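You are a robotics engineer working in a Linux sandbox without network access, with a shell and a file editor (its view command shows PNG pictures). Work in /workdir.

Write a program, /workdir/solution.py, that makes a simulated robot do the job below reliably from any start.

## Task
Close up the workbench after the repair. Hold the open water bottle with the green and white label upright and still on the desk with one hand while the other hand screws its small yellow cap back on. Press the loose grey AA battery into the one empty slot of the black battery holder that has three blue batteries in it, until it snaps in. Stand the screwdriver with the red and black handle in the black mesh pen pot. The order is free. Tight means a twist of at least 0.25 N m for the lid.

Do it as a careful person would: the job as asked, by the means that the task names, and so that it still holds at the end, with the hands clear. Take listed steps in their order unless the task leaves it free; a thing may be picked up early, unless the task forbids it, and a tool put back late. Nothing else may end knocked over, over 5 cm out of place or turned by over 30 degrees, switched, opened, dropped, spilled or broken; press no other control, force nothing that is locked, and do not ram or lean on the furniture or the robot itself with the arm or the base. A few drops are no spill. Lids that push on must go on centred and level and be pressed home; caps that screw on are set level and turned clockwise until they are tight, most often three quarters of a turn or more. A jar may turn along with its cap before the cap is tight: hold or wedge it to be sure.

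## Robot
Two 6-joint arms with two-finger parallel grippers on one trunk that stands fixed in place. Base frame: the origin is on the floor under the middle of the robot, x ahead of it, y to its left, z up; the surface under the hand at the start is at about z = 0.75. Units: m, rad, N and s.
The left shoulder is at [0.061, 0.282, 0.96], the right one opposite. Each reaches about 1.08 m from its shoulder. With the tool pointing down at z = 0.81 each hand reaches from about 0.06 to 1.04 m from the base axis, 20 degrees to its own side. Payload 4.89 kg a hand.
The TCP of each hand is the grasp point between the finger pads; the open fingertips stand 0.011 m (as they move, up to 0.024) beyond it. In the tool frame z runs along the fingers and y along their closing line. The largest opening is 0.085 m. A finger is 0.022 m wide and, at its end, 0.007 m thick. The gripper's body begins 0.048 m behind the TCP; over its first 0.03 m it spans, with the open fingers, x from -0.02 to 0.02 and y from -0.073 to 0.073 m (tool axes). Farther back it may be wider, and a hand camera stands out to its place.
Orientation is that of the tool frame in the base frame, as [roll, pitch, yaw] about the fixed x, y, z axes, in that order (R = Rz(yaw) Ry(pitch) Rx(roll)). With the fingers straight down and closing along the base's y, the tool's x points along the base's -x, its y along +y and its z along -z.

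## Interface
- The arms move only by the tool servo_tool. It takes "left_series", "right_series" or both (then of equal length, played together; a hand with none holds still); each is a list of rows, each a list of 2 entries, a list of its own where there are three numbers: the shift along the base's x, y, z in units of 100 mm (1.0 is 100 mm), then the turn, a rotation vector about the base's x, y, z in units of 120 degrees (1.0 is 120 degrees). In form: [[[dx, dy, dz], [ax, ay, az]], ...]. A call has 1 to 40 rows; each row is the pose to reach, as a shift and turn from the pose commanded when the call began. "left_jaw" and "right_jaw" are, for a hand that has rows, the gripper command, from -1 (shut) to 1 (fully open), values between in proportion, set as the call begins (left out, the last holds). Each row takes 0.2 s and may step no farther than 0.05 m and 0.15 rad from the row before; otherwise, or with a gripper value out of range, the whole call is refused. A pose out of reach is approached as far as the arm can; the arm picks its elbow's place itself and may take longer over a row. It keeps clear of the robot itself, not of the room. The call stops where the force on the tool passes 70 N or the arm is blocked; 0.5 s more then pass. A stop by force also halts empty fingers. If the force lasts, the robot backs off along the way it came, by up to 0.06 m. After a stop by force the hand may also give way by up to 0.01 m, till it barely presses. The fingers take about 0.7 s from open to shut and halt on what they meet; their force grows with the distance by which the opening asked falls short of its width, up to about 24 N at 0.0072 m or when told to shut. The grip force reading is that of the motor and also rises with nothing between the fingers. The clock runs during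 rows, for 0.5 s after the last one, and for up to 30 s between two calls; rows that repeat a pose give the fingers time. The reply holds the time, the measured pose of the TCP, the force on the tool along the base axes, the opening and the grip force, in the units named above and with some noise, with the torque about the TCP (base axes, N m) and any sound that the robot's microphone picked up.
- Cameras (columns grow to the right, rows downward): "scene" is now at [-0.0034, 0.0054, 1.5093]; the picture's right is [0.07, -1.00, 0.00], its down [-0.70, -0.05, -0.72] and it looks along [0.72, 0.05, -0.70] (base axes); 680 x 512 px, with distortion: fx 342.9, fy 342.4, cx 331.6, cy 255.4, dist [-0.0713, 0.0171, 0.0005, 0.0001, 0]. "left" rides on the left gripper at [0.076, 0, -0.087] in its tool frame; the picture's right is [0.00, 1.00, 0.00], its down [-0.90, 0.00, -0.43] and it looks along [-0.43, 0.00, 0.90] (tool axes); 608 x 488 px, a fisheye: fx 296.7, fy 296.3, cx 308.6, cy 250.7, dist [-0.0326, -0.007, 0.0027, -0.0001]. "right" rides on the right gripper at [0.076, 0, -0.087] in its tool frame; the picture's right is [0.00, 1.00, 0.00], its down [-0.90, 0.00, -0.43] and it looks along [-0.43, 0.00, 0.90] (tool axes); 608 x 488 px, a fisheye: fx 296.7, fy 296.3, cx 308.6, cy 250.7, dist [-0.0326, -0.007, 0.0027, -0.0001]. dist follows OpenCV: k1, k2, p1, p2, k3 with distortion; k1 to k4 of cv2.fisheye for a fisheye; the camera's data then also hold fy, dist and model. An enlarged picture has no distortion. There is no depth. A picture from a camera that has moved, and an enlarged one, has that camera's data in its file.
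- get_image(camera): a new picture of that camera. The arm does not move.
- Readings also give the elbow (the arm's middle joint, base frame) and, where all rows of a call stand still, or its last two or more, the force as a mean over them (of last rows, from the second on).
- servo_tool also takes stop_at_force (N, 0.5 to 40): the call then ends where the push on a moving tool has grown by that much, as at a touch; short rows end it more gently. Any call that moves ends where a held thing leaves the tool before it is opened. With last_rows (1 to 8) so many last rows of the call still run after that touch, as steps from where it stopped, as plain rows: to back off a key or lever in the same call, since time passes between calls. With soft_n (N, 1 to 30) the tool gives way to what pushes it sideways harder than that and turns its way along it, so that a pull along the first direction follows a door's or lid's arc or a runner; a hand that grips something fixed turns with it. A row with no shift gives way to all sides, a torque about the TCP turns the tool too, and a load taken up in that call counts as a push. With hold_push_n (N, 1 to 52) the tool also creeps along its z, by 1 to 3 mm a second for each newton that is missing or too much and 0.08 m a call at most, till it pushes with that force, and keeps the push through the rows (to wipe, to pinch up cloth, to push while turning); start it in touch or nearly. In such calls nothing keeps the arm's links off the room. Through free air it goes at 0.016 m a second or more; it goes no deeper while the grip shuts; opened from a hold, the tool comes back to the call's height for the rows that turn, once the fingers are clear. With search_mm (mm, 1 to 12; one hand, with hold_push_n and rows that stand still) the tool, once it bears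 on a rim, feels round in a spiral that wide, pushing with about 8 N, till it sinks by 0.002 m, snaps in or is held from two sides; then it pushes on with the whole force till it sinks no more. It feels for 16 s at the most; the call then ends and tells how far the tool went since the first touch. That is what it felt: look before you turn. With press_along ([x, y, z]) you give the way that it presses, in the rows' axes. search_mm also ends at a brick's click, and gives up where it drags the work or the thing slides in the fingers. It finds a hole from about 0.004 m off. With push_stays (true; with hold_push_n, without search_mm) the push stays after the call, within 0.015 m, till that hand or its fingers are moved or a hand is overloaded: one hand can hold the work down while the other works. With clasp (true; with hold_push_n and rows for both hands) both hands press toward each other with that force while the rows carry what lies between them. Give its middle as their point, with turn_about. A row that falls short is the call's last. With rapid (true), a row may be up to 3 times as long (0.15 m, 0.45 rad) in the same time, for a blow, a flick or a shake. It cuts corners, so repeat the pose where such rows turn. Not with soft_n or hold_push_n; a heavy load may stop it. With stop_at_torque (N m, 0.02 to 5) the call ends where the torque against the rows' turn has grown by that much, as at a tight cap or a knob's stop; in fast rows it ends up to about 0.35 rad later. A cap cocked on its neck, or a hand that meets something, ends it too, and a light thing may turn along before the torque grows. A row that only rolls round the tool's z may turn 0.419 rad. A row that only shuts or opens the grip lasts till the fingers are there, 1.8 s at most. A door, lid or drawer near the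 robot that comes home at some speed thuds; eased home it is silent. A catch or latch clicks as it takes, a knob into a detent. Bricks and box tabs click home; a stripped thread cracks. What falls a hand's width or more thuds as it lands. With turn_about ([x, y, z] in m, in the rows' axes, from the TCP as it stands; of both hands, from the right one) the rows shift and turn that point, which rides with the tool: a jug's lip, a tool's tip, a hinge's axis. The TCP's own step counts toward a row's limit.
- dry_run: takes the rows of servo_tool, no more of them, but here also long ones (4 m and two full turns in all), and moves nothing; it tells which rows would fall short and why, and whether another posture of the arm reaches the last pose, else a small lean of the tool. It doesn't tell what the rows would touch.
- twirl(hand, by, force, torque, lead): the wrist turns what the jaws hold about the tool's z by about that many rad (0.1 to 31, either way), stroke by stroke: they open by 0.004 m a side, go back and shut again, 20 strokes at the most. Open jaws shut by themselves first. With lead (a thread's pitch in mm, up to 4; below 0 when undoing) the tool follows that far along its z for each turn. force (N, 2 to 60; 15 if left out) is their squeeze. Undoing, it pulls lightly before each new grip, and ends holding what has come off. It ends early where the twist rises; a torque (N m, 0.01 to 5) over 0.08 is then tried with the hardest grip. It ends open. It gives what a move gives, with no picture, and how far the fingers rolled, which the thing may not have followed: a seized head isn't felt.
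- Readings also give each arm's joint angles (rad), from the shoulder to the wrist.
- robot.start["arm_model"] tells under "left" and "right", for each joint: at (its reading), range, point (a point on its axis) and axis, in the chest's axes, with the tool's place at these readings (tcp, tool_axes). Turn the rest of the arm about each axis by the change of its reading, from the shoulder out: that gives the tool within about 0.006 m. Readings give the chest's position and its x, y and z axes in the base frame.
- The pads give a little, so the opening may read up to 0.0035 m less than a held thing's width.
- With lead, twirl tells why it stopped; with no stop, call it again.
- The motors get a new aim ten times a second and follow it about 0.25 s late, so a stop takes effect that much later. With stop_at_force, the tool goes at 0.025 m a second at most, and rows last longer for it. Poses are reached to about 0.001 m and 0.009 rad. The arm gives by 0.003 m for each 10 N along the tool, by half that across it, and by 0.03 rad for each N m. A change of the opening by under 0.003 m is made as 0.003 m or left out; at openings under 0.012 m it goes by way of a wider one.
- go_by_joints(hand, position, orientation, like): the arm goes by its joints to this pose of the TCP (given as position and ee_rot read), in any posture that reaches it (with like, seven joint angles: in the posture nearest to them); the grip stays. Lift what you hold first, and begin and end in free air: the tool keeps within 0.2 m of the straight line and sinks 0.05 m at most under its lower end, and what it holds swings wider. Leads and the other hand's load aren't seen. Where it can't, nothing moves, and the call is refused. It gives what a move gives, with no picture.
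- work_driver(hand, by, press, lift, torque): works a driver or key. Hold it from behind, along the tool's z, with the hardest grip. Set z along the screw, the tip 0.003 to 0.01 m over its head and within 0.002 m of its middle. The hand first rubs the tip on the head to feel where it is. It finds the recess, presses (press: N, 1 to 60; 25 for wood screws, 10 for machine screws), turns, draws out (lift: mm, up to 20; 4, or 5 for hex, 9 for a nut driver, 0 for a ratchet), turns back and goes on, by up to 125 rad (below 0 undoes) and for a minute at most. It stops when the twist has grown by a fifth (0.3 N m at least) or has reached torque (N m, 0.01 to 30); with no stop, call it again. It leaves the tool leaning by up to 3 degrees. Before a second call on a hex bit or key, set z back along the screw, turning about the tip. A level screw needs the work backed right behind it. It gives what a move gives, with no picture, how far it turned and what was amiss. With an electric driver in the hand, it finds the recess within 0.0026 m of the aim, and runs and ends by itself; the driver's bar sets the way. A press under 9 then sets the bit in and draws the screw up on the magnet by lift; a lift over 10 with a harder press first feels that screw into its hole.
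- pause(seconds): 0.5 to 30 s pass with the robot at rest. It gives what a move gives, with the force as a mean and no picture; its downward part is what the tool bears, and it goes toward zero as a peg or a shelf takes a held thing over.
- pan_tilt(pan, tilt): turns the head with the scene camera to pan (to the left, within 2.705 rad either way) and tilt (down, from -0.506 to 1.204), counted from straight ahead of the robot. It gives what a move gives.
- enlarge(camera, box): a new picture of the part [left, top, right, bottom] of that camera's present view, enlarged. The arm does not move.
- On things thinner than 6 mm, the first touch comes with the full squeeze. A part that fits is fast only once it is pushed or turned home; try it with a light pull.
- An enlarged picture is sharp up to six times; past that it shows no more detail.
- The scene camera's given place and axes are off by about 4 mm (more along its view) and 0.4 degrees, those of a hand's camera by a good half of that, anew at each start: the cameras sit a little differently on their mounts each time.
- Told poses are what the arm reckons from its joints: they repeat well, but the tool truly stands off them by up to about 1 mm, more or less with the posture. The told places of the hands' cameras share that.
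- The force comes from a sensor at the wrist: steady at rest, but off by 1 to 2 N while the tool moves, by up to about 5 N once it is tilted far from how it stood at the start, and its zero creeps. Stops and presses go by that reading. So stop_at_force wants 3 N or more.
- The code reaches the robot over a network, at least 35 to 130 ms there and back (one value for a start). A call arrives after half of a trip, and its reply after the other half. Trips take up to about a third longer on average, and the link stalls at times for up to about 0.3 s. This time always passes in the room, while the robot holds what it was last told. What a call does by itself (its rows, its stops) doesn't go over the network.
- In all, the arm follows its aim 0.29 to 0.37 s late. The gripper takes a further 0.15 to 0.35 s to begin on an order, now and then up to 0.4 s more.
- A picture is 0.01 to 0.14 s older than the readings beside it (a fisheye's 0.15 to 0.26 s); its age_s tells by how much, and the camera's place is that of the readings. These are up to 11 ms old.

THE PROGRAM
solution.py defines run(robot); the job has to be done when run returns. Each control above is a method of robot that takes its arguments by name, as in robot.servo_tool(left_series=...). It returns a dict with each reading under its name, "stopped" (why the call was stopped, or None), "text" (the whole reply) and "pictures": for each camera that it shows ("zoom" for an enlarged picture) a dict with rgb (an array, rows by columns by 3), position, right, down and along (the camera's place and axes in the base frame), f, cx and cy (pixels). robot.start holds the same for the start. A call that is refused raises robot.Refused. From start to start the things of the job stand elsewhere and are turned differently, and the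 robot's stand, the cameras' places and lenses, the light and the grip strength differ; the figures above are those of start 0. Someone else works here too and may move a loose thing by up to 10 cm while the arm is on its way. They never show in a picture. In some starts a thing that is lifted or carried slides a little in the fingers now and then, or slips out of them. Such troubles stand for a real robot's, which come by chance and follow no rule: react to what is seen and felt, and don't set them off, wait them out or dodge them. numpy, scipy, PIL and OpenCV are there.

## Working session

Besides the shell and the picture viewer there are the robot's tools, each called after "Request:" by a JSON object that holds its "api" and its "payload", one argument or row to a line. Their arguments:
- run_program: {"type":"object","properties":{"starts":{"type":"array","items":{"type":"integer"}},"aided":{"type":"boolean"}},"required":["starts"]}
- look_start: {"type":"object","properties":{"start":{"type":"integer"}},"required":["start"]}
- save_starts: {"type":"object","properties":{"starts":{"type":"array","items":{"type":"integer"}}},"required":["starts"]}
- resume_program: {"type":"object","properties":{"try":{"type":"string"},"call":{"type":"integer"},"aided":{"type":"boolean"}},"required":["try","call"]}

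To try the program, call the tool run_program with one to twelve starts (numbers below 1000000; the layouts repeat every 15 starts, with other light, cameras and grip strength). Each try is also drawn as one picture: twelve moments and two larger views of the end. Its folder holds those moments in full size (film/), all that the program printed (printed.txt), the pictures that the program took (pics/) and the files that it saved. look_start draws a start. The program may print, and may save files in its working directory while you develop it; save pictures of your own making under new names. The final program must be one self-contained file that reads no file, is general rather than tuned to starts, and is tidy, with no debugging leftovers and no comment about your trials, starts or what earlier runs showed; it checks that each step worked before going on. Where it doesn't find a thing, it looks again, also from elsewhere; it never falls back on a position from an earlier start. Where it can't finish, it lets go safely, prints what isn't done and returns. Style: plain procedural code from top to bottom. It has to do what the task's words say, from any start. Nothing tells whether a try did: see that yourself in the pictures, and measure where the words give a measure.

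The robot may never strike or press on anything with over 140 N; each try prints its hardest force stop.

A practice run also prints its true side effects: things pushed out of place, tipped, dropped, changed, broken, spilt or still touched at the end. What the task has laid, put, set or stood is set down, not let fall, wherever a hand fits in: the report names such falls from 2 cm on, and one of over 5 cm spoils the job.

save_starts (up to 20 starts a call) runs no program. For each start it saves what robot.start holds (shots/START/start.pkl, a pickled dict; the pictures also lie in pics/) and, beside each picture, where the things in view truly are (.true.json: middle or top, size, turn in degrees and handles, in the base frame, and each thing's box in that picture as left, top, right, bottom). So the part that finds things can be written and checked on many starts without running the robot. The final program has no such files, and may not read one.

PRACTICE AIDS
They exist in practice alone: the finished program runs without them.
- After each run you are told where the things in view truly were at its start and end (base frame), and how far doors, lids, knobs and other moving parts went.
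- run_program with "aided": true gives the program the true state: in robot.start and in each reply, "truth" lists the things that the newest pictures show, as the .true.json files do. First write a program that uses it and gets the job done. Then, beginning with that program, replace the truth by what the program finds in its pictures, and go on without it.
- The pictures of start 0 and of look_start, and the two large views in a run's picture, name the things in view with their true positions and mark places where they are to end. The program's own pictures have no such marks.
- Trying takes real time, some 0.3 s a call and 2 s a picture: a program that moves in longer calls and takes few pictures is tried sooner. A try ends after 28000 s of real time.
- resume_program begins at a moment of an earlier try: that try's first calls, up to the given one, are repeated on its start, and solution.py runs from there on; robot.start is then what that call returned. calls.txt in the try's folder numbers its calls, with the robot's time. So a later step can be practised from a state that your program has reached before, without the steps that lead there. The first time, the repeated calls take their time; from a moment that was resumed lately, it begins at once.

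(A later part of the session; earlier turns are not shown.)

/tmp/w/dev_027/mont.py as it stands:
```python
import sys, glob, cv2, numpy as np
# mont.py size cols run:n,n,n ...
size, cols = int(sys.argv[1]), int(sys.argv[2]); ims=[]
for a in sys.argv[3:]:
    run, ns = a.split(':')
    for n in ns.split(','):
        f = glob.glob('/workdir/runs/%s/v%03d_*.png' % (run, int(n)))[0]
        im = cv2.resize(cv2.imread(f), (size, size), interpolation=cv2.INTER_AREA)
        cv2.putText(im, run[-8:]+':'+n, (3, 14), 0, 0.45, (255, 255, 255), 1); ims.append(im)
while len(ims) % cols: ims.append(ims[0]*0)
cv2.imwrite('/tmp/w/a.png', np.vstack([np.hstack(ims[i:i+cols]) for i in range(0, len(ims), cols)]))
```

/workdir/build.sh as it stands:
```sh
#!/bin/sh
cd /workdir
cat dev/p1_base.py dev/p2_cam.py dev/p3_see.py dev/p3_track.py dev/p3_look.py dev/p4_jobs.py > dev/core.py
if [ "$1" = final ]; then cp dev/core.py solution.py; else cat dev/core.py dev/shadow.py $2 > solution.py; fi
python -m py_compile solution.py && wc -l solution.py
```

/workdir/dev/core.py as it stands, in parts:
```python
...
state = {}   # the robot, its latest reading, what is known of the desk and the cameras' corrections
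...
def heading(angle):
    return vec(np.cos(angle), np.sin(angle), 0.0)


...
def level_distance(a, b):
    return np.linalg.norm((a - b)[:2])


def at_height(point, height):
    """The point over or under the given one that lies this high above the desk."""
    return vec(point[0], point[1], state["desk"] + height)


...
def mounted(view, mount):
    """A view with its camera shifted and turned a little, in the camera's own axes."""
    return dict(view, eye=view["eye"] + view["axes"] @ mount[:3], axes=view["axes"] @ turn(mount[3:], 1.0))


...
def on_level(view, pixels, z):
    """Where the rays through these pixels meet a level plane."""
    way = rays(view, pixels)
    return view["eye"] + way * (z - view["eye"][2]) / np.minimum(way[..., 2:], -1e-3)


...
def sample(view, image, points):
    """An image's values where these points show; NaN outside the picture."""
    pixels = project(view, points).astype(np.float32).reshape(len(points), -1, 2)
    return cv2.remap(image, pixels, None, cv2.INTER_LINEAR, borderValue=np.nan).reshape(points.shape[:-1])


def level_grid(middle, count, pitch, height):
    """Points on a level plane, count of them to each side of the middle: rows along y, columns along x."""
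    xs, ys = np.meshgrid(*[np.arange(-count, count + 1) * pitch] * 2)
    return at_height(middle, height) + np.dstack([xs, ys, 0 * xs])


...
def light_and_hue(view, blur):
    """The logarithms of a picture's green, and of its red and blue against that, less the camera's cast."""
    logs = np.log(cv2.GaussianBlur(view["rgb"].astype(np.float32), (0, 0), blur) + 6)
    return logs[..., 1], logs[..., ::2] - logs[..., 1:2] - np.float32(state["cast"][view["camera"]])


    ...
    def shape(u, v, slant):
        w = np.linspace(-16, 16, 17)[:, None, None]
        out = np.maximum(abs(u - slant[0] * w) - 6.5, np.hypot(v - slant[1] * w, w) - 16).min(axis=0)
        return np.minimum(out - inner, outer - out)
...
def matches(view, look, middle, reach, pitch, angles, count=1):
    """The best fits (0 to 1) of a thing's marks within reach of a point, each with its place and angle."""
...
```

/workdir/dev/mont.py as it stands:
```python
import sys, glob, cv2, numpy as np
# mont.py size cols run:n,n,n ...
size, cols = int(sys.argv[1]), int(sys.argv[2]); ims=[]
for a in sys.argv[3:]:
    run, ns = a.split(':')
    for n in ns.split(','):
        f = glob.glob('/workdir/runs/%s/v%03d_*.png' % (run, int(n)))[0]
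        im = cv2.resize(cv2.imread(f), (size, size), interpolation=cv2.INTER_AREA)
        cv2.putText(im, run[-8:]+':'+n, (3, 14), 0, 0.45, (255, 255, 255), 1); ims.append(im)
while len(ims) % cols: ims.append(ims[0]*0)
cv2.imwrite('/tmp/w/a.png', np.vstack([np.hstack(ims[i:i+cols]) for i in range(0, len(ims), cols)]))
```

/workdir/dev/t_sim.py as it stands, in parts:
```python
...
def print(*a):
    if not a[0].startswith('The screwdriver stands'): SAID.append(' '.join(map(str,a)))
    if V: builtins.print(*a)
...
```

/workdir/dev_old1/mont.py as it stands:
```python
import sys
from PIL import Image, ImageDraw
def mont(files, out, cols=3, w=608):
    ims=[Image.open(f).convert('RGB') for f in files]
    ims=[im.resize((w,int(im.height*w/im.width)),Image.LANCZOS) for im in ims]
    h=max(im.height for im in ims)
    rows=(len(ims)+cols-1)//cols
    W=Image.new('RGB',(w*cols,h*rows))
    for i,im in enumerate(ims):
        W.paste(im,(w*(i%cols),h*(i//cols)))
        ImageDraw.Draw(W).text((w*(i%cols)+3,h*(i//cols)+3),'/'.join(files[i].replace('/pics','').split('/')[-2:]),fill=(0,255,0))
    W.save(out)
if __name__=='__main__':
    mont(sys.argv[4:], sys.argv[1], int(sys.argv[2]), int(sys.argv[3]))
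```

Request:
{"api": "run_program", "payload": {
  "starts": [15,16,17,18,19,20,21,22],
  "aided": true
}}

```text
start 15: the program ran to its end; ended at 286 s after 125 calls; force stops 0; side effects: none; picture: runs/035_start15/film.png
truly, at the start (base frame, m): water bottle middle [0.572, 0.132, 0.856], turned -77.0 degrees; cross-head screwdriver middle [0.52, -0.352, 0.759], turned 107.0 degrees; pen pot middle [0.589, -0.075, 0.799], turned -18.0 degrees; AA battery middle [0.57, 0.23, 0.757], turned -90.0 degrees
truly, at the end (base frame, m): water bottle middle [0.572, 0.132, 0.856], turned -77.0 degrees; cross-head screwdriver middle [0.52, -0.352, 0.759], turned 107.0 degrees; pen pot middle [0.589, -0.075, 0.799], turned -18.0 degrees; far flywheel middle [0.83, 0.575, 0.902], turned to -0.0 degrees (shut 0.0, open 360.0); near flywheel middle [0.725, 0.574, 0.9], turned to -0.0 degrees (shut 0.0, open 360.0); jumper wire middle [0.715, 0.491, 0.83]; jumper wire middle [0.707, 0.507, 0.833]; launcher turret middle [0.778, 0.683, 0.974], turned to 0.1 degrees (shut 0.0, open 30.0); sensor lead middle [0.786, 0.464, 0.78]; sensor lead middle [0.784, 0.464, 0.78]; sensor lead middle [0.782, 0.464, 0.78]; sensor lead middle [0.78, 0.464, 0.779]; ultrasonic sensor middle [0.824, 0.404, 0.762], turned -170.0 degrees; wired servo with a white horn middle [0.867, 0.36, 0.76], turned 43.0 degrees; AA battery middle [0.874, 0.431, 0.763], turned 111.0 degrees; AA battery middle [0.909, 0.365, 0.762], turned -58.0 degrees
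truly, parts that move: near flywheel turns from 0 (shut) to 360 (open) degrees: -0 at the start, -0 to -0 on the way, -0 at the end; launcher turret turns from 0 (shut) to 30 (open) degrees: 0 at the start, 0 to 0.1 on the way, 0.1 at the end; test button slides from 0 (shut) to 2 (open) mm: -0 at the start, -0 to -0 on the way, -0 at the end; tester needle turns from 0 (shut) to 84 (open) degrees: 0 at the start, 0 to 0 on the way, 0 at the end; far flywheel turns from 0 (shut) to 360 (open) degrees: -0 at the start, -0 to -0 on the way, -0 at the end
177 DROP 0 [0.9   0.4   0.838] view 23 -> ([0.888, 0.418, 0.76], -61.0, [0.752, 0.768])
275 FETCHED True
286 DROP 1 [0.852 0.377 1.075] view 33 -> None

start 16: the program ran to its end; ended at 337 s after 134 calls; force stops 0; side effects: spare holder tipped; spare holder was dropped, not set down; spare cell was dropped, not set down; picture: runs/035_start16/film.png
truly, at the start (base frame, m): water bottle middle [0.483, -0.114, 0.856], turned -25.0 degrees; spare holder's second slot middle [0.822, 0.272, 0.76], turned 122.0 degrees; cross-head screwdriver middle [0.39, -0.416, 0.759], turned 85.0 degrees; pen pot middle [0.493, -0.257, 0.799], turned 94.0 degrees; target box middle [0.683, -0.22, 0.851], turned -90.0 degrees; jumper wire middle [0.615, 0.391, 0.83]; jumper wire middle [0.607, 0.407, 0.833]; near flywheel middle [0.626, 0.474, 0.9], turned to -0.0 degrees (shut 0.0, open 360.0); test button middle [0.616, -0.435, 0.771], slid to -0.0 (shut 0.0, open 0.002); AA battery middle [0.47, 0.13, 0.757], turned -90.0 degrees; adapter cord middle [0.555, 0.134, 0.752]; battery tester middle [0.625, -0.435, 0.767], turned -90.0 degrees; hot glue stick middle [0.668, 0.211, 0.763], turned -16.0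 degrees; hot glue stick middle [0.671, 0.223, 0.763], turned -16.0 degrees; hot glue stick middle [0.674, 0.235, 0.763], turned -16.0 degrees; jumper wire middle [0.646, 0.289, 0.762]
truly, at the end (base frame, m): water bottle middle [0.483, -0.114, 0.856], turned -25.0 degrees; spare holder's second slot middle [0.531, 0.138, 0.762], turned -51.0 degrees; cross-head screwdriver middle [0.39, -0.416, 0.759], turned 85.0 degrees; pen pot middle [0.493, -0.257, 0.799], turned 94.0 degrees; spare battery holder middle [0.537, 0.142, 0.76], turned 129.0 degrees; AA battery middle [0.554, 0.156, 0.76], turned -51.0 degrees; AA battery middle [0.543, 0.147, 0.76], turned 129.0 degrees; AA battery middle [0.52, 0.128, 0.759], turned 129.0 degrees; adapter cord middle [0.555, 0.134, 0.752]; hot glue stick middle [0.666, 0.211, 0.763], turned -16.0 degrees; hot glue stick middle [0.67, 0.223, 0.763], turned -16.0 degrees; hot glue stick middle [0.673, 0.235, 0.763], turned -16.0 degrees; opened glue stick pack middle [0.673, 0.249, 0.76], turned -106.0 degrees; jumper wire middle [0.646, 0.289, 0.763]; jumper wire middle [0.615, 0.391, 0.83]; jumper wire middle [0.607, 0.407, 0.833]
truly, parts that move: near flywheel turns from 0 (shut) to 360 (open) degrees: -0 at the start, -0 to -0 on the way, -0 at the end; test button slides from 0 (shut) to 2 (open) mm: -0 at the start, -0 to -0 on the way, -0 at the end; launcher turret turns from 0 (shut) to 30 (open) degrees: 0 at the start, 0 to 0 on the way, 0 at the end; far flywheel turns from 0 (shut) to 360 (open) degrees: -0 at the start, -0 to -0 on the way, -0 at the end; tester needle turns from 0 (shut) to 84 (open) degrees: 0 at the start, 0 to 0 on the way, 0 at the end; tape measure lock slides from 0 (shut) to 8 (open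) mm: 0 at the start, 0 to 0 on the way, 0 at the end; tape measure hook slides from 0 (shut) to 58 (open) mm: -0 at the start, -0 to -0 on the way, -0 at the end
178 DROP 0 [0.781 0.257 1.082] view 18 -> ([0.809, 0.264, 0.762], -58.0, [0.755, 0.77])
219 FETCHED True
237 DROP 1 [0.604 0.185 1.043] view 24 -> ([0.554, 0.156, 0.76], -51.0, [0.752, 0.768])
337 FETCHED False

start 17: the program ran to its end; ended at 323 s after 132 calls; force stops 0; side effects: stray cell was dropped, not set down; picture: runs/035_start17/film.png
truly, at the start (base frame, m): water bottle middle [0.578, -0.053, 0.856], turned -10.0 degrees; cross-head screwdriver middle [0.487, -0.337, 0.759], turned -113.0 degrees; pen pot middle [0.608, -0.229, 0.799], turned 9.0 degrees; AA battery middle [0.57, 0.23, 0.757], turned -90.0 degrees; test button middle [0.716, -0.335, 0.771], slid to -0.0 (shut 0.0, open 0.002); target box middle [0.783, -0.12, 0.851], turned -90.0 degrees; battery tester middle [0.725, -0.335, 0.767], turned -90.0 degrees; adapter cord middle [0.655, 0.234, 0.752]
truly, at the end (base frame, m): water bottle middle [0.578, -0.053, 0.856], turned -10.0 degrees; cross-head screwdriver middle [0.487, -0.337, 0.759], turned -113.0 degrees; pen pot middle [0.608, -0.229, 0.799], turned 9.0 degrees; far flywheel middle [0.831, 0.574, 0.902], turned to -0.0 degrees (shut 0.0, open 360.0); jumper wire middle [0.715, 0.491, 0.83]; near flywheel middle [0.726, 0.574, 0.9], turned to -0.0 degrees (shut 0.0, open 360.0); jumper wire middle [0.707, 0.507, 0.833]; hot glue stick middle [0.771, 0.323, 0.763], turned -16.0 degrees; hot glue stick middle [0.768, 0.312, 0.763], turned -16.0 degrees; hot glue stick middle [0.775, 0.335, 0.763], turned -16.0 degrees; opened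 glue stick pack middle [0.775, 0.349, 0.76], turned -106.0 degrees; jumper wire middle [0.746, 0.389, 0.762]; ultrasonic sensor middle [0.824, 0.405, 0.762], turned -170.0 degrees; sensor lead middle [0.786, 0.464, 0.78]; sensor lead middle [0.784, 0.464, 0.78]; sensor lead middle [0.782, 0.464, 0.78]
truly, parts that move: test button slides from 0 (shut) to 2 (open) mm: -0 at the start, -0 to -0 on the way, -0 at the end; near flywheel turns from 0 (shut) to 360 (open) degrees: -0 at the start, -0 to -0 on the way, -0 at the end; launcher turret turns from 0 (shut) to 30 (open) degrees: 0 at the start, 0 to 0 on the way, 0 at the end; tester needle turns from 0 (shut) to 84 (open) degrees: 0 at the start, 0 to 0 on the way, 0 at the end; far flywheel turns from 0 (shut) to 360 (open) degrees: -0 at the start, -0 to -0 on the way, -0 at the end
163 DROP 0 [0.69  0.278 1.038] view 18 -> ([0.689, 0.278, 0.76], 124.0, [0.751, 0.77])
199 FETCHED True
216 DROP 1 [0.717 0.29  1.046] view 24 -> ([0.715, 0.29, 0.76], -56.0, [0.751, 0.77])
252 FETCHED True
269 DROP 2 [0.839 0.339 1.073] view 30 -> ([0.855, 0.306, 0.761], 118.0, [0.751, 0.771])
306 FETCHED True
323 DROP 3 [0.783 0.317 1.06 ] view 36 -> None

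start 18: the program ran to its end; ended at 265 s after 106 calls; force stops 0; side effects: none; picture: runs/035_start18/film.png
truly, at the start (base frame, m): water bottle middle [0.456, -0.107, 0.856], turned -147.0 degrees; spare holder's second slot middle [0.772, 0.372, 0.76], turned 122.0 degrees; cross-head screwdriver middle [0.304, -0.224, 0.759], turned -113.0 degrees; pen pot middle [0.456, -0.355, 0.799], turned 117.0 degrees; target box middle [0.633, -0.12, 0.851], turned -90.0 degrees; test button middle [0.566, -0.335, 0.771], slid to -0.0 (shut 0.0, open 0.002); battery tester middle [0.575, -0.335, 0.767], turned -90.0 degrees; 9 volt adapter middle [0.572, 0.045, 0.776], turned -90.0 degrees; battery charger middle [0.72, -0.335, 0.766], turned -90.0 degrees; rechargeable AA battery middle [0.56, -0.43, 0.761], turned 0.0 degrees; adapter cord middle [0.505, 0.234, 0.752]; rechargeable AA battery middle [0.56, -0.45, 0.761], turned 0.0 degrees; glue gun middle [0.675, 0.145, 0.771], turned -78.0 degrees; AA battery middle [0.56, -0.47, 0.761], turned 0.0 degrees; AA battery middle [0.42, 0.23, 0.757], turned -90.0 degrees; hot glue stick middle [0.618, 0.311, 0.763], turned -16.0 degrees
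truly, at the end (base frame, m): water bottle middle [0.456, -0.107, 0.856], turned -147.0 degrees; spare holder's second slot middle [0.772, 0.372, 0.76], turned 122.0 degrees; cross-head screwdriver middle [0.304, -0.224, 0.759], turned -113.0 degrees; pen pot middle [0.456, -0.355, 0.799], turned 117.0 degrees; far flywheel middle [0.681, 0.574, 0.902], turned to -0.0 degrees (shut 0.0, open 360.0); tape measure hook middle [0.849, 0.376, 0.773], slid to -0.0 (shut 0.0, open 0.058); AA battery middle [0.797, 0.388, 0.762], turned 122.0 degrees; AA battery middle [0.785, 0.38, 0.762], turned -58.0 degrees; tape measure middle [0.876, 0.406, 0.776], turned -104.0 degrees; AA battery middle [0.759, 0.364, 0.762], turned -58.0 degrees; spare battery holder middle [0.778, 0.376, 0.761], turned -58.0 degrees; servo lead middle [0.75, 0.321, 0.768]; green pen middle [0.81, 0.317, 0.759], turned 26.0 degrees; wired servo with a white horn middle [0.717, 0.36, 0.76], turned 43.0 degrees; desk mat middle [0.726, 0.406, 0.751], turned -90.0 degrees; roll of ruler tape middle [0.868, 0.31, 0.759], turned -90.0 degrees
truly, parts that move: test button slides from 0 (shut) to 2 (open) mm: -0 at the start, -0 to -0 on the way, -0 at the end; near flywheel turns from 0 (shut) to 360 (open) degrees: -0 at the start, -0 to -0 on the way, -0 at the end; launcher turret turns from 0 (shut) to 30 (open) degrees: 0 at the start, 0 to 0 on the way, 0 at the end; far flywheel turns from 0 (shut) to 360 (open) degrees: -0 at the start, -0 to -0 on the way, -0 at the end; tape measure hook slides from 0 (shut) to 58 (open) mm: -0 at the start, -0 to -0 on the way, -0 at the end; tape measure lock slides from 0 (shut) to 8 (open) mm: 0 at the start, 0 to 0 on the way, 0 at the end
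167 DROP 0 [0.761 0.389 0.928] view 18 -> ([0.797, 0.388, 0.762], 122.0, [0.755, 0.77])
264 FETCHED False

start 19: the program crashed; ended at 159 s after 69 calls; force stops 0; side effects: none; picture: runs/035_start19/film.png
truly, at the start (base frame, m): water bottle middle [0.3, 0.112, 0.856], turned 91.0 degrees; spare holder's second slot middle [0.772, 0.322, 0.76], turned 122.0 degrees; cross-head screwdriver middle [0.289, -0.295, 0.759], turned 99.0 degrees; pen pot middle [0.396, -0.411, 0.799], turned 100.0 degrees; near flywheel middle [0.576, 0.524, 0.9], turned to -0.0 degrees (shut 0.0, open 360.0); far flywheel middle [0.681, 0.524, 0.902], turned to -0.0 degrees (shut 0.0, open 360.0); jumper wire middle [0.565, 0.441, 0.83]; target box middle [0.633, -0.17, 0.851], turned -90.0 degrees; jumper wire middle [0.557, 0.457, 0.833]; hot glue stick middle [0.618, 0.261, 0.763], turned -16.0 degrees; hot glue stick middle [0.621, 0.273, 0.763], turned -16.0 degrees; launcher turret middle [0.628, 0.633, 0.974], turned to 0.0 degrees (shut 0.0, open 30.0); hot glue stick middle [0.624, 0.285, 0.763], turned -16.0 degrees; jumper wire middle [0.596, 0.339, 0.762]; opened glue stick pack middle [0.625, 0.299, 0.76], turned -106.0 degrees; sensor lead middle [0.632, 0.414, 0.78]
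truly, at the end (base frame, m): water bottle middle [0.3, 0.112, 0.856], turned 91.0 degrees; spare holder's second slot middle [0.772, 0.322, 0.76], turned 122.0 degrees; cross-head screwdriver middle [0.289, -0.295, 0.759], turned 99.0 degrees; pen pot middle [0.396, -0.411, 0.799], turned 100.0 degrees; AA battery middle [0.422, 0.191, 0.757], turned -90.0 degrees; adapter cord middle [0.505, 0.184, 0.752]; hot glue stick middle [0.618, 0.261, 0.763], turned -16.0 degrees; hot glue stick middle [0.621, 0.273, 0.763], turned -16.0 degrees; hot glue stick middle [0.624, 0.285, 0.763], turned -16.0 degrees; jumper wire middle [0.552, 0.358, 0.755]; 9 volt adapter middle [0.572, -0.005, 0.776], turned -90.0 degrees; jumper wire middle [0.596, 0.339, 0.762]; opened glue stick pack middle [0.625, 0.299, 0.76], turned -106.0 degrees; barrel plug middle [0.532, 0.39, 0.758], turned -178.0 degrees; jumper wire middle [0.565, 0.441, 0.83]; lid middle [0.36, -0.06, 0.756], turned -90.0 degrees
truly, parts that move: near flywheel turns from 0 (shut) to 360 (open) degrees: -0 at the start, -0 to -0 on the way, -0 at the end; far flywheel turns from 0 (shut) to 360 (open) degrees: -0 at the start, -0 to -0 on the way, -0 at the end; launcher turret turns from 0 (shut) to 30 (open) degrees: 0 at the start, 0 to 0 on the way, 0 at the end; test button slides from 0 (shut) to 2 (open) mm: -0 at the start, -0 to -0 on the way, -0 at the end
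Traceback (most recent call last):
  File "solution.py", line 1636, in run
    _run(robot)
    ~~~~^^^^^^^
  File "solution.py", line 1720, in _run
    travel(hand, in_reach(hand, p, 0.33), frame)
    ~~~~~~^^^^^^^^^^^^^^^^^^^^^^^^^^^^^^^^^^^^^^
  File "solution.py", line 359, in travel
    go(hand, poses)
    ~~^^^^^^^^^^^^^
  File "solution.py", line 253, in go
    require(not stopped, f"the {hand} hand was stopped: {stopped}")
    ~~~~~~~^^^^^^^^^^^^^^^^^^^^^^^^^^^^^^^^^^^^^^^^^^^^^^^^^^^^^^^^
  File "solution.py", line 34, in require
    raise RuntimeError(complaint)
RuntimeError: the left hand was stopped: stopped in row 12 (left hand): the held thing left the tool; the commanded pose is now the measured one

start 20: the program ran to its end; ended at 267 s after 117 calls; force stops 0; side effects: none; picture: runs/035_start20/film.png
truly, at the start (base frame, m): water bottle middle [0.443, 0.039, 0.856], turned 134.0 degrees; spare holder's second slot middle [0.772, 0.323, 0.76], turned 122.0 degrees; cross-head screwdriver middle [0.268, -0.232, 0.759], turned 82.0 degrees; pen pot middle [0.344, -0.528, 0.799], turned 32.0 degrees; target box middle [0.633, -0.17, 0.851], turned -90.0 degrees; adapter cord middle [0.505, 0.184, 0.752]; test button middle [0.566, -0.385, 0.771], slid to -0.0 (shut 0.0, open 0.002); hot glue stick middle [0.618, 0.262, 0.763], turned -16.0 degrees; glue gun middle [0.675, 0.095, 0.771], turned -78.0 degrees; 9 volt adapter middle [0.572, -0.005, 0.776], turned -90.0 degrees; AA battery middle [0.42, 0.18, 0.757], turned -90.0 degrees; hot glue stick middle [0.621, 0.273, 0.763], turned -16.0 degrees; hot glue stick middle [0.624, 0.285, 0.763], turned -16.0 degrees; battery tester middle [0.575, -0.385, 0.767],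 turned -90.0 degrees; opened glue stick pack middle [0.625, 0.299, 0.76], turned -106.0 degrees; jumper wire middle [0.565, 0.441, 0.83]
truly, at the end (base frame, m): water bottle middle [0.443, 0.039, 0.856], turned 134.0 degrees; spare holder's second slot middle [0.772, 0.323, 0.76], turned 122.0 degrees; cross-head screwdriver middle [0.268, -0.232, 0.759], turned 82.0 degrees; pen pot middle [0.344, -0.528, 0.799], turned 32.0 degrees; far flywheel middle [0.68, 0.525, 0.902], turned to -0.0 degrees (shut 0.0, open 360.0); AA battery middle [0.772, 0.323, 0.764], turned 121.0 degrees; servo lead middle [0.751, 0.273, 0.768]; servo lead middle [0.75, 0.271, 0.768]; AA battery middle [0.76, 0.315, 0.762], turned -58.0 degrees; AA battery middle [0.785, 0.331, 0.762], turned -58.0 degrees; tape measure hook middle [0.849, 0.326, 0.773], slid to -0.0 (shut 0.0, open 0.058); AA battery middle [0.798, 0.339, 0.762], turned 122.0 degrees; spare battery holder middle [0.779, 0.327, 0.761], turned -58.0 degrees; wired servo with a white horn middle [0.717, 0.31, 0.76], turned 43.0 degrees; green pen middle [0.81, 0.267, 0.759], turned 26.0 degrees; tape measure middle [0.876, 0.356, 0.776], turned -104.0 degrees
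truly, parts that move: test button slides from 0 (shut) to 2 (open) mm: -0 at the start, -0 to -0 on the way, -0 at the end; near flywheel turns from 0 (shut) to 360 (open) degrees: -0 at the start, -0 to -0 on the way, -0 at the end; launcher turret turns from 0 (shut) to 30 (open) degrees: 0 at the start, 0 to 0 on the way, 0 at the end; far flywheel turns from 0 (shut) to 360 (open) degrees: -0 at the start, -0 to -0 on the way, -0 at the end; tape measure hook slides from 0 (shut) to 58 (open) mm: -0 at the start, -0 to -0 on the way, -0 at the end; tape measure lock slides from 0 (shut) to 8 (open) mm: 0 at the start, 0 to 0 on the way, 0 at the end
171 DROP 0 [0.771 0.323 1.073] view 23 -> ([0.772, 0.323, 0.768], 121.0, [0.757, 0.778])
267 FETCHED False

start 21: the program ran to its end; ended at 277 s after 115 calls; force stops 0; side effects: none; picture: runs/035_start21/film.png
truly, at the start (base frame, m): water bottle middle [0.353, 0.085, 0.856], turned 97.0 degrees; spare holder's second slot middle [0.772, 0.323, 0.76], turned 122.0 degrees; cross-head screwdriver middle [0.421, -0.171, 0.759], turned -171.0 degrees; pen pot middle [0.375, -0.273, 0.799], turned 139.0 degrees; near flywheel middle [0.575, 0.524, 0.9], turned to -0.0 degrees (shut 0.0, open 360.0); far flywheel middle [0.68, 0.525, 0.902], turned to -0.0 degrees (shut 0.0, open 360.0); jumper wire middle [0.565, 0.441, 0.83]; jumper wire middle [0.557, 0.457, 0.833]; hot glue stick middle [0.624, 0.285, 0.763], turned -16.0 degrees; hot glue stick middle [0.621, 0.273, 0.763], turned -16.0 degrees; hot glue stick middle [0.618, 0.262, 0.763], turned -16.0 degrees; jumper wire middle [0.596, 0.34, 0.762]; sensor lead middle [0.632, 0.414, 0.78]; sensor lead middle [0.634, 0.414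, 0.78]; sensor lead middle [0.636, 0.414, 0.78]; sensor lead middle [0.629, 0.414, 0.779]
truly, at the end (base frame, m): water bottle middle [0.353, 0.085, 0.856], turned 97.0 degrees; spare holder's second slot middle [0.772, 0.322, 0.76], turned 122.0 degrees; cross-head screwdriver middle [0.421, -0.171, 0.759], turned -171.0 degrees; pen pot middle [0.375, -0.273, 0.799], turned 139.0 degrees; far flywheel middle [0.68, 0.525, 0.902], turned to -0.0 degrees (shut 0.0, open 360.0); tape measure hook middle [0.849, 0.326, 0.773], slid to -0.0 (shut 0.0, open 0.058); AA battery middle [0.784, 0.33, 0.762], turned -58.0 degrees; AA battery middle [0.797, 0.338, 0.762], turned 122.0 degrees; AA battery middle [0.759, 0.314, 0.762], turned -58.0 degrees; servo lead middle [0.75, 0.271, 0.768]; spare battery holder middle [0.778, 0.326, 0.761], turned -58.0 degrees; tape measure middle [0.876, 0.356, 0.776], turned -104.0 degrees; wired servo with a white horn middle [0.717, 0.31, 0.76], turned 43.0 degrees; green pen middle [0.81, 0.267, 0.759], turned 26.0 degrees; AA battery middle [0.754, 0.395, 0.76], turned -128.0 degrees; desk mat middle [0.726, 0.356, 0.751], turned -90.0 degrees
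truly, parts that move: near flywheel turns from 0 (shut) to 360 (open) degrees: -0 at the start, -0 to -0 on the way, -0 at the end; far flywheel turns from 0 (shut) to 360 (open) degrees: -0 at the start, -0 to -0 on the way, -0 at the end; launcher turret turns from 0 (shut) to 30 (open) degrees: 0 at the start, 0 to 0 on the way, 0 at the end; test button slides from 0 (shut) to 2 (open) mm: -0 at the start, -0 to -0 on the way, -0 at the end; tester needle turns from 0 (shut) to 84 (open) degrees: 0 at the start, 0 to 0 on the way, 0 at the end; tape measure hook slides from 0 (shut) to 58 (open) mm: -0 at the start, -0 to -0 on the way, -0 at the end; tape measure lock slides from 0 (shut) to 8 (open) mm: 0 at the start, 0 to 0 on the way, 0 at the end
177 DROP 0 [0.757 0.346 0.872] view 23 -> ([0.784, 0.33, 0.762], -58.0, [0.755, 0.77])
277 FETCHED False

start 22: the program ran to its end; ended at 361 s after 159 calls; force stops 0; side effects: none; picture: runs/035_start22/film.png
truly, at the start (base frame, m): water bottle middle [0.297, 0.179, 0.856], turned 107.0 degrees; spare holder's second slot middle [0.722, 0.322, 0.76], turned 122.0 degrees; cross-head screwdriver middle [0.28, -0.195, 0.759], turned 0.0 degrees; pen pot middle [0.369, -0.453, 0.799], turned 145.0 degrees; target box middle [0.583, -0.17, 0.851], turned -90.0 degrees; near flywheel middle [0.526, 0.524, 0.9], turned to -0.0 degrees (shut 0.0, open 360.0); far flywheel middle [0.631, 0.524, 0.902], turned to -0.0 degrees (shut 0.0, open 360.0); jumper wire middle [0.515, 0.441, 0.83]; jumper wire middle [0.507, 0.457, 0.833]; launcher turret middle [0.578, 0.633, 0.974], turned to 0.0 degrees (shut 0.0, open 30.0); test button middle [0.516, -0.385, 0.771], slid to -0.0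 (shut 0.0, open 0.002); sensor lead middle [0.582, 0.414, 0.78]; sensor lead middle [0.584, 0.414, 0.78]; sensor lead middle [0.586, 0.414, 0.78]; hot glue stick middle [0.574, 0.285, 0.763], turned -16.0 degrees; hot glue stick middle [0.571, 0.273, 0.763], turned -16.0 degrees
truly, at the end (base frame, m): water bottle middle [0.297, 0.179, 0.856], turned 107.0 degrees; spare holder's second slot middle [0.722, 0.322, 0.76], turned 122.0 degrees; cross-head screwdriver middle [0.28, -0.195, 0.759], turned 0.0 degrees; pen pot middle [0.369, -0.453, 0.799], turned 145.0 degrees; far flywheel middle [0.631, 0.524, 0.902], turned to -0.0 degrees (shut 0.0, open 360.0); tape measure hook middle [0.799, 0.326, 0.773], slid to -0.0 (shut 0.0, open 0.058); AA battery middle [0.734, 0.33, 0.762], turned -58.0 degrees; AA battery middle [0.747, 0.338, 0.762], turned 122.0 degrees; AA battery middle [0.709, 0.314, 0.762], turned -58.0 degrees; servo lead middle [0.701, 0.273, 0.768]; servo lead middle [0.7, 0.271, 0.768]; spare battery holder middle [0.728, 0.326, 0.761], turned -58.0 degrees; tape measure middle [0.826, 0.356, 0.776], turned -104.0 degrees; wired servo with a white horn middle [0.667, 0.31, 0.76], turned 43.0 degrees; green pen middle [0.76, 0.267, 0.759], turned 26.0 degrees; desk mat middle [0.676, 0.356, 0.751], turned -90.0 degrees
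truly, parts that move: near flywheel turns from 0 (shut) to 360 (open) degrees: -0 at the start, -0 to -0 on the way, -0 at the end; far flywheel turns from 0 (shut) to 360 (open) degrees: -0 at the start, -0 to -0 on the way, -0 at the end; launcher turret turns from 0 (shut) to 30 (open) degrees: 0 at the start, 0 to 0 on the way, 0 at the end; test button slides from 0 (shut) to 2 (open) mm: -0 at the start, -0 to -0 on the way, -0 at the end; tape measure hook slides from 0 (shut) to 58 (open) mm: -0 at the start, -0 to -0 on the way, -0 at the end; tape measure lock slides from 0 (shut) to 8 (open) mm: 0 at the start, 0 to 0 on the way, 0 at the end
263 DROP 0 [0.713 0.337 0.965] view 33 -> ([0.734, 0.33, 0.762], -58.0, [0.755, 0.77])
361 FETCHED False
```

```bash
cd /workdir; ./build.sh final; for s in 15 16 17 18 20 21 22; do echo == $s; grep "FETCH \|LIFT" runs/035_start$s/dev.txt | cut -c1-150; done; python dev/mont.py 400 4 035_start15:23,33 035_start16:18 035_start17:18,24,30,36 035_start18:18 035_start20:23 035_start21:23 035_start22:33
```

```text
1522 solution.py
== 15
 203.3 FETCH shift 0.0 tip 26.7 opening 0.0 force [0.1 0.6 1. ]
 218.3 FETCH shift 0.014 tip 25.8 opening 0.0 force [-0.2  0.3  1. ]
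 233.7 FETCH shift -0.014 tip 24.2 opening 0.0 force [-0.3  0.   0.3]
 269.1 FETCH shift 0.0 tip 5.5 opening 14.3 force [-0.6  0.2  0.6]
 272.1 LIFT snag False {'name': 'AA battery', 'centre': [0.887, 0.419, 0.8], 'size': [0.05, 0.015, 0.014], 'yaw': -61.0, 'tilt': 170, 'foot_top_z': [0
== 16
 213.2 FETCH shift 0.0 tip 7.6 opening 15.6 force [ 0.7 -0.7  1.5]
 216.2 LIFT snag False {'name': 'AA battery', 'centre': [0.809, 0.264, 0.802], 'size': [0.05, 0.015, 0.014], 'yaw': -58.0, 'tilt': 5, 'foot_top_z': [0
 264.1 FETCH shift 0.0 tip 21.6 opening 0.0 force [ 1.5 -0.7  0.5]
 280.1 FETCH shift 0.014 tip 21.7 opening 0.0 force [ 0.6 -0.3  0.2]
 296.1 FETCH shift -0.014 tip 20.8 opening 0.0 force [1.3 0.  1.4]
 330.4 FETCH shift 0.0 tip 21.4 opening 0.0 force [ 0.4 -0.3  0.7]
== 17
 192.7 FETCH shift 0.0 tip 5.2 opening 14.4 force [-0.1  0.   0.4]
 195.6 LIFT snag False {'name': 'AA battery', 'centre': [0.689, 0.278, 0.8], 'size': [0.05, 0.015, 0.014], 'yaw': 124.0, 'tilt': 28, 'foot_top_z': [0.
 245.8 FETCH shift 0.0 tip 5.0 opening 14.4 force [0.2 0.4 0.2]
 248.8 LIFT snag False {'name': 'AA battery', 'centre': [0.714, 0.29, 0.8], 'size': [0.05, 0.015, 0.014], 'yaw': -56.0, 'tilt': 70, 'foot_top_z': [0.7
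 299.4 FETCH shift 0.0 tip 5.9 opening 14.4 force [0.  0.3 1.3]
 302.4 LIFT snag False {'name': 'AA battery', 'centre': [0.855, 0.307, 0.801], 'size': [0.05, 0.015, 0.014], 'yaw': 118.0, 'tilt': 54, 'foot_top_z': [
== 18
 194.0 FETCH shift 0.0 tip 22.5 opening 0.0 force [ 0.5 -0.3  0.2]
 209.2 FETCH shift 0.014 tip 21.8 opening 0.0 force [-0.5  0.6 -0.1]
 224.3 FETCH shift -0.014 tip 29.6 opening 0.0 force [-0.1 -0.4 -0.8]
 258.2 FETCH shift 0.0 tip 21.6 opening 0.0 force [ 0.4 -0.3  0.2]
== 20
 197.5 FETCH shift 0.0 tip 22.0 opening 0.0 force [1.4 0.2 2.1]
 212.6 FETCH shift 0.014 tip 21.8 opening 0.0 force [0.3 0.2 0.1]
 227.9 FETCH shift -0.014 tip 22.0 opening 0.0 force [0.6 0.7 0.3]
 260.9 FETCH shift 0.0 tip 21.7 opening 0.0 force [ 0.5 -0.2 -0.4]
== 21
 204.4 FETCH shift 0.0 tip 22.0 opening 0.0 force [0.3 0.8 0.2]
 220.6 FETCH shift 0.014 tip 22.0 opening 0.0 force [ 0.3  0.8 -0.9]
 236.4 FETCH shift -0.014 tip 21.8 opening 0.0 force [ 0.9 -0.2  0.2]
 270.7 FETCH shift 0.0 tip 22.1 opening 0.0 force [0.2 0.  0.2]
== 22
 290.5 FETCH shift 0.0 tip 21.7 opening 0.0 force [ 1.   0.  -0.5]
 305.9 FETCH shift 0.014 tip 21.6 opening 0.0 force [ 0.4 -0.3  0. ]
 321.4 FETCH shift -0.014 tip 21.4 opening 0.0 force [ 0.7 -0.2 -0.3]
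 354.7 FETCH shift 0.0 tip 21.5 opening 0.0 force [ 0.7 -0.8 -0.4]
```

View /tmp/w/a.png

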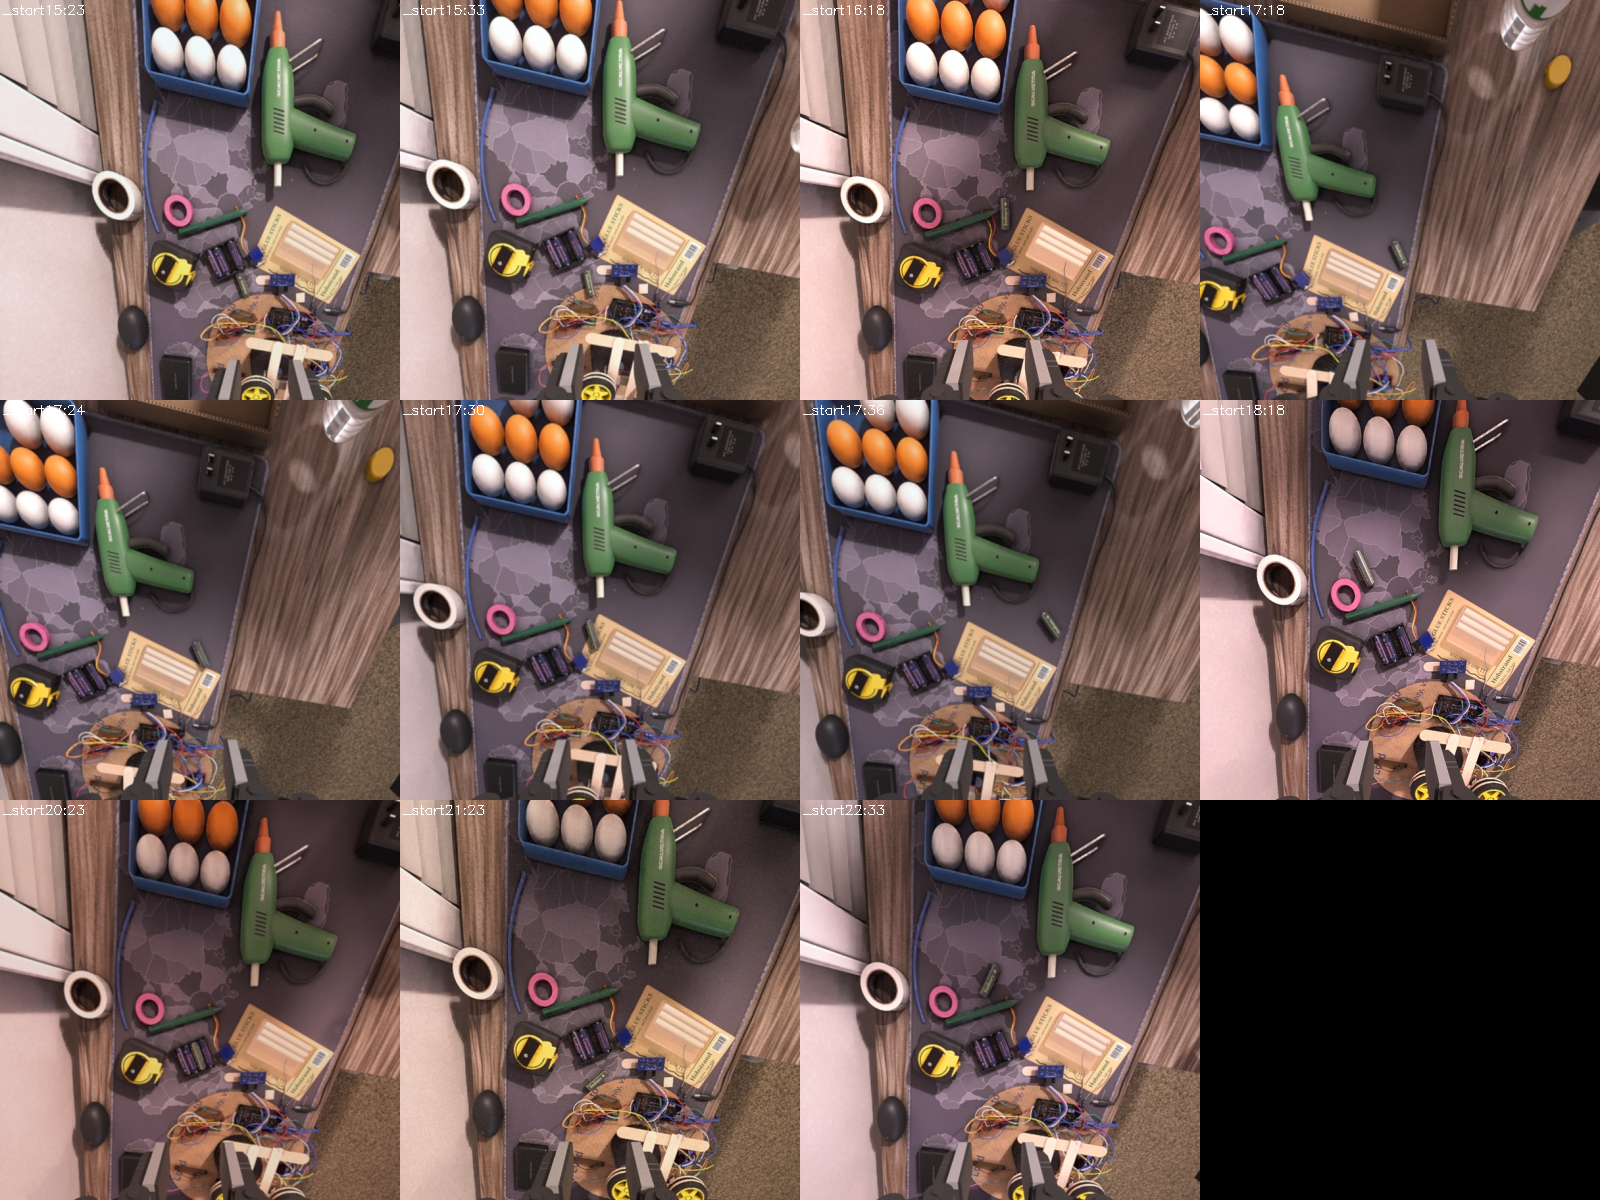

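```bash
cd /workdir; cat > dev/t_stray.py <<'EOF'
import sys, glob, pickle, cv2, numpy as np
sys.path.insert(0, '/workdir/dev')
import core as c
def load(run):
    d = pickle.load(open('/workdir/runs/%s/log.pkl' % run, 'rb'))
    c.state.update(d['state'])
    def view(n):
        e = d['log'][n]; v = {k: x for k, x in e['view'].items() if k != 'colours'}
        v['rgb'] = cv2.imread(glob.glob('/workdir/runs/%s/v%03d_*.png' % (run, n))[0])[:, :, ::-1].copy()
        if v['camera'] != 'scene':
            p, fr = e['poses'][v['camera']]
            v = c.mounted(dict(v, eye=p + fr @ c.LENS_PLACE, axes=fr @ c.LENS_AXES), c.state['mount'][v['camera']])
        return v
    return d, view
# run, view, pixel in a 400 px picture
CLICKS = [('035_start15', 23, (243, 286)), ('035_start15', 33, (188, 281)), ('035_start16', 18, (206, 213)), ('035_start17', 18, (198, 252)),
          ('035_start17', 24, (199, 254)), ('035_start17', 30, (190, 236)), ('035_start17', 36, (250, 225)), ('035_start18', 18, (164, 168)),
          ('035_start20', 23, (199, 256)), ('035_start21', 23, (197, 281)), ('035_start22', 33, (190, 179))]
if __name__ == '__main__':
    ims = []
    for run, n, px in CLICKS:
        d, view = load(run)
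        v = view(n); at = c.on_level(v, np.array(px) * v['rgb'].shape[0] / 400, 0.762)
        print(run, n, np.round(at, 3), v['rgb'].shape, np.round(d['state']['cast']['left'], 2))
        for k in (0, 1):
            w = view(n + k)
            im = np.dstack([c.sample(w, w['rgb'][..., j].astype(np.float32), c.level_grid(at, 100, 0.0004, 0.012)) for j in (2, 1, 0)])
            ims.append(np.clip(np.nan_to_num(im) * 1.5, 0, 255).astype(np.uint8))
    while len(ims) % 6: ims.append(ims[0] * 0)
    cv2.imwrite('/tmp/w/a.png', np.vstack([np.hstack(ims[i:i + 6]) for i in range(0, len(ims), 6)]))
EOF
python dev/t_stray.py
```

```text
035_start15 23 [0.886 0.422 0.762] (608, 608, 3) [-0.02 -0.03]
035_start15 33 [0.877 0.429 0.762] (608, 608, 3) [-0.02 -0.03]
035_start16 18 [0.784 0.186 0.762] (608, 608, 3) [ 0.03 -0.03]
035_start17 18 [0.691 0.275 0.762] (608, 608, 3) [-0.02 -0.01]
035_start17 24 [0.718 0.29  0.762] (608, 608, 3) [-0.02 -0.01]
035_start17 30 [0.859 0.309 0.762] (608, 608, 3) [-0.02 -0.01]
035_start17 36 [0.703 0.251 0.762] (608, 608, 3) [-0.02 -0.01]
035_start18 18 [0.842 0.266 0.762] (608, 608, 3) [0.02 0.  ]
035_start20 23 [0.77  0.324 0.762] (608, 608, 3) [ 0.05 -0.05]
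035_start21 23 [0.754 0.397 0.762] (608, 608, 3) [ 0.01 -0.07]
035_start22 33 [0.75  0.214 0.762] (608, 608, 3) [0.01 0.01]
```

View /tmp/w/a.png

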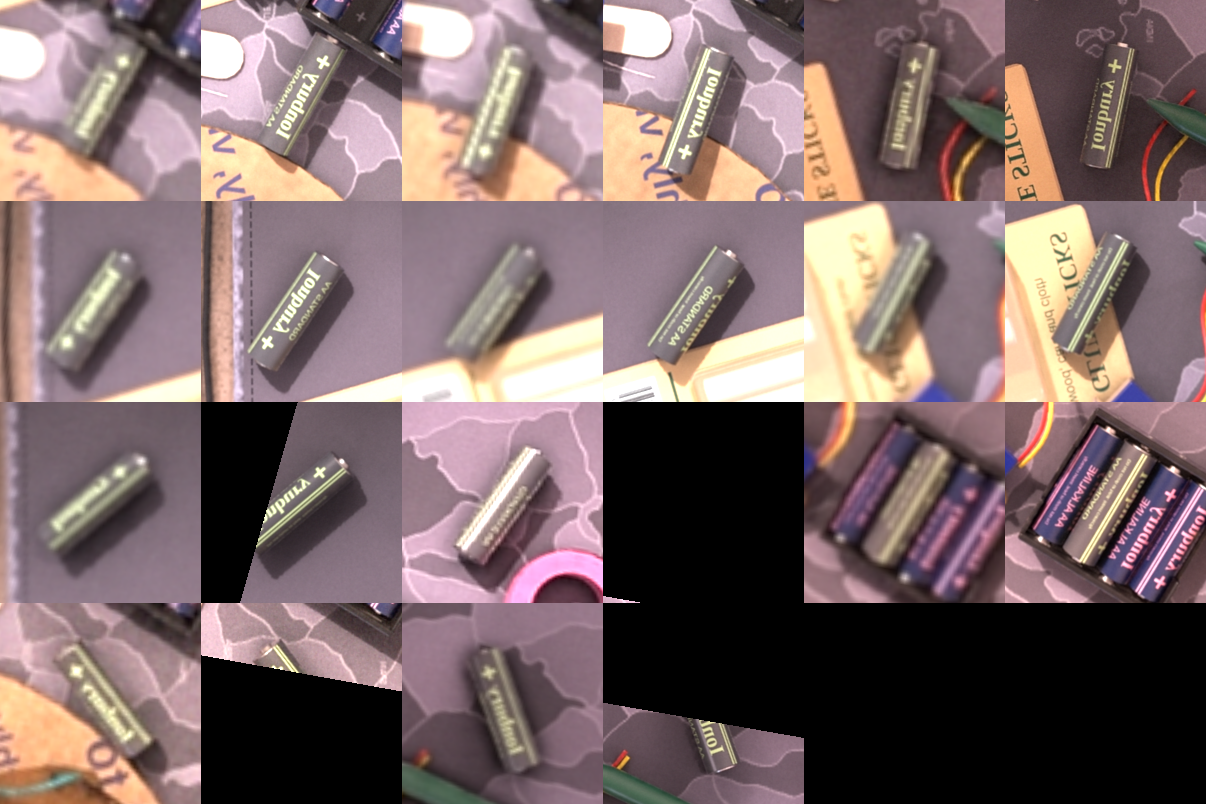

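```bash
cd /workdir; cat > /tmp/w/s1.py <<'EOF'
import sys; sys.path.insert(0, '/workdir/dev')
from t_stray import *
for run, n, px in CLICKS:
    d, view = load(run)
    v = view(n); at = c.on_level(v, np.array(px) * 608 / 400, 0.762)
    old = c.state['back']; c.state['back'] = 5
    light, hue = c.light_and_hue(v, 1.5)
    f = c.matches(v, 'battery', at, 0.006, 0.001, np.radians(np.arange(0, 180, 5)))[0]
    ax = c.heading(f[2]); side = np.cross(c.UP, ax)
    pts = np.array([[c.at_height(at, 0.012) + u * ax + w * side for u in np.linspace(-.018, .018, 12)] for w in np.linspace(-.004, .004, 5)])
    s = [c.sample(v, im.copy(), pts).ravel() for im in (light, hue[..., 0], hue[..., 1])]
    full = c.matches(v, 'battery', at, 0.25, 0.0022, np.radians(np.arange(0, 180, 10)), 3)
    print(run, n, 'old fit %.2f' % f[0], 'light', np.percentile(s[0], [10, 90]).round(2), 'a', np.percentile(s[1], [10, 50, 90]).round(2), 'b', np.percentile(s[2], [10, 50, 90]).round(2),
          [(round(x[0], 2), int(1000 * c.level_distance(x[1], at))) for x in full])
d, view = load('035_start17'); v = view(36)
light, hue = c.light_and_hue(v, 1.5)
for name, px in dict(gun=(160, 150), gun2=(200, 178), pen=(110, 235), mat=(110, 160), mat2=(230, 130), pack=(175, 240), adapter=(280, 60), wood=(350, 200), carpet=(350, 350), yellow=(70, 295), ball=(80, 90), mouse=(25, 345)).items():
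    u, w = (np.array(px) * 608 / 400).astype(int); print(name, light[w, u].round(2), hue[w, u].round(2))
EOF
python /tmp/w/s1.py
```

```text
035_start15 23 old fit 0.02 light [4.54 4.96] a [0.04 0.06 0.1 ] b [-0.13 -0.1  -0.05] [(0.22, 253), (0.2, 276), (0.18, 139)]
035_start15 33 old fit 0.07 light [4.53 4.99] a [0.05 0.06 0.12] b [-0.14 -0.11 -0.07] [(0.21, 265), (0.2, 287), (0.18, 126)]
035_start16 18 old fit 0.02 light [3.7  4.53] a [0.07 0.17 0.2 ] b [-0.14  0.01  0.1 ] [(0.27, 188), (0.21, 244), (0.21, 240)]
035_start17 18 old fit 0.02 light [4.27 5.  ] a [0.01 0.05 0.14] b [-0.16 -0.1   0.03] [(0.19, 300), (0.16, 283), (0.16, 157)]
035_start17 24 old fit 0.07 light [4.37 4.72] a [0.05 0.08 0.11] b [-0.11 -0.06  0.03] [(0.18, 272), (0.16, 128), (0.15, 97)]
035_start17 30 old fit 0.15 light [3.99 4.78] a [0.04 0.09 0.22] b [-0.22 -0.14 -0.1 ] [(0.19, 192), (0.17, 167), (0.13, 138)]
035_start17 36 old fit 0.00 light [3.52 4.72] a [0.03 0.15 0.19] b [-0.14  0.06  0.1 ] [(0.16, 136), (0.14, 151), (0.12, 293)]
035_start18 18 old fit 0.00 light [3.88 5.01] a [0.06 0.18 0.3 ] b [-0.07  0.08  0.12] [(0.28, 226), (0.22, 146), (0.21, 68)]
035_start20 23 old fit 0.01 light [3.95 4.65] a [0.07 0.08 0.13] b [-0.13 -0.07  0.04] [(0.25, 205), (0.21, 84), (0.19, 225)]
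035_start21 23 old fit 0.02 light [4.6  4.91] a [0.04 0.06 0.11] b [-0.14 -0.11 -0.04] [(0.19, 145), (0.19, 250), (0.18, 111)]
035_start22 33 old fit 0.00 light [3.73 4.47] a [0.07 0.19 0.21] b [-0.13  0.05  0.09] [(0.25, 185), (0.21, 119), (0.19, 81)]
gun 4.74 [-0.16 -0.27]
gun2 3.31 [0.12 0.03]
pen 4.54 [-0.41 -0.21]
mat 4.84 [0.15 0.13]
mat2 4.02 [0.19 0.08]
pack 5.22 [ 0.21 -0.26]
adapter 3.98 [0.15 0.01]
wood 4.42 [ 0.28 -0.1 ]
carpet 4.38 [ 0.22 -0.2 ]
yellow 5.15 [ 0.18 -1.03]
ball 5.52 [0.02 0.  ]
mouse 3.89 [0.12 0.04]
```

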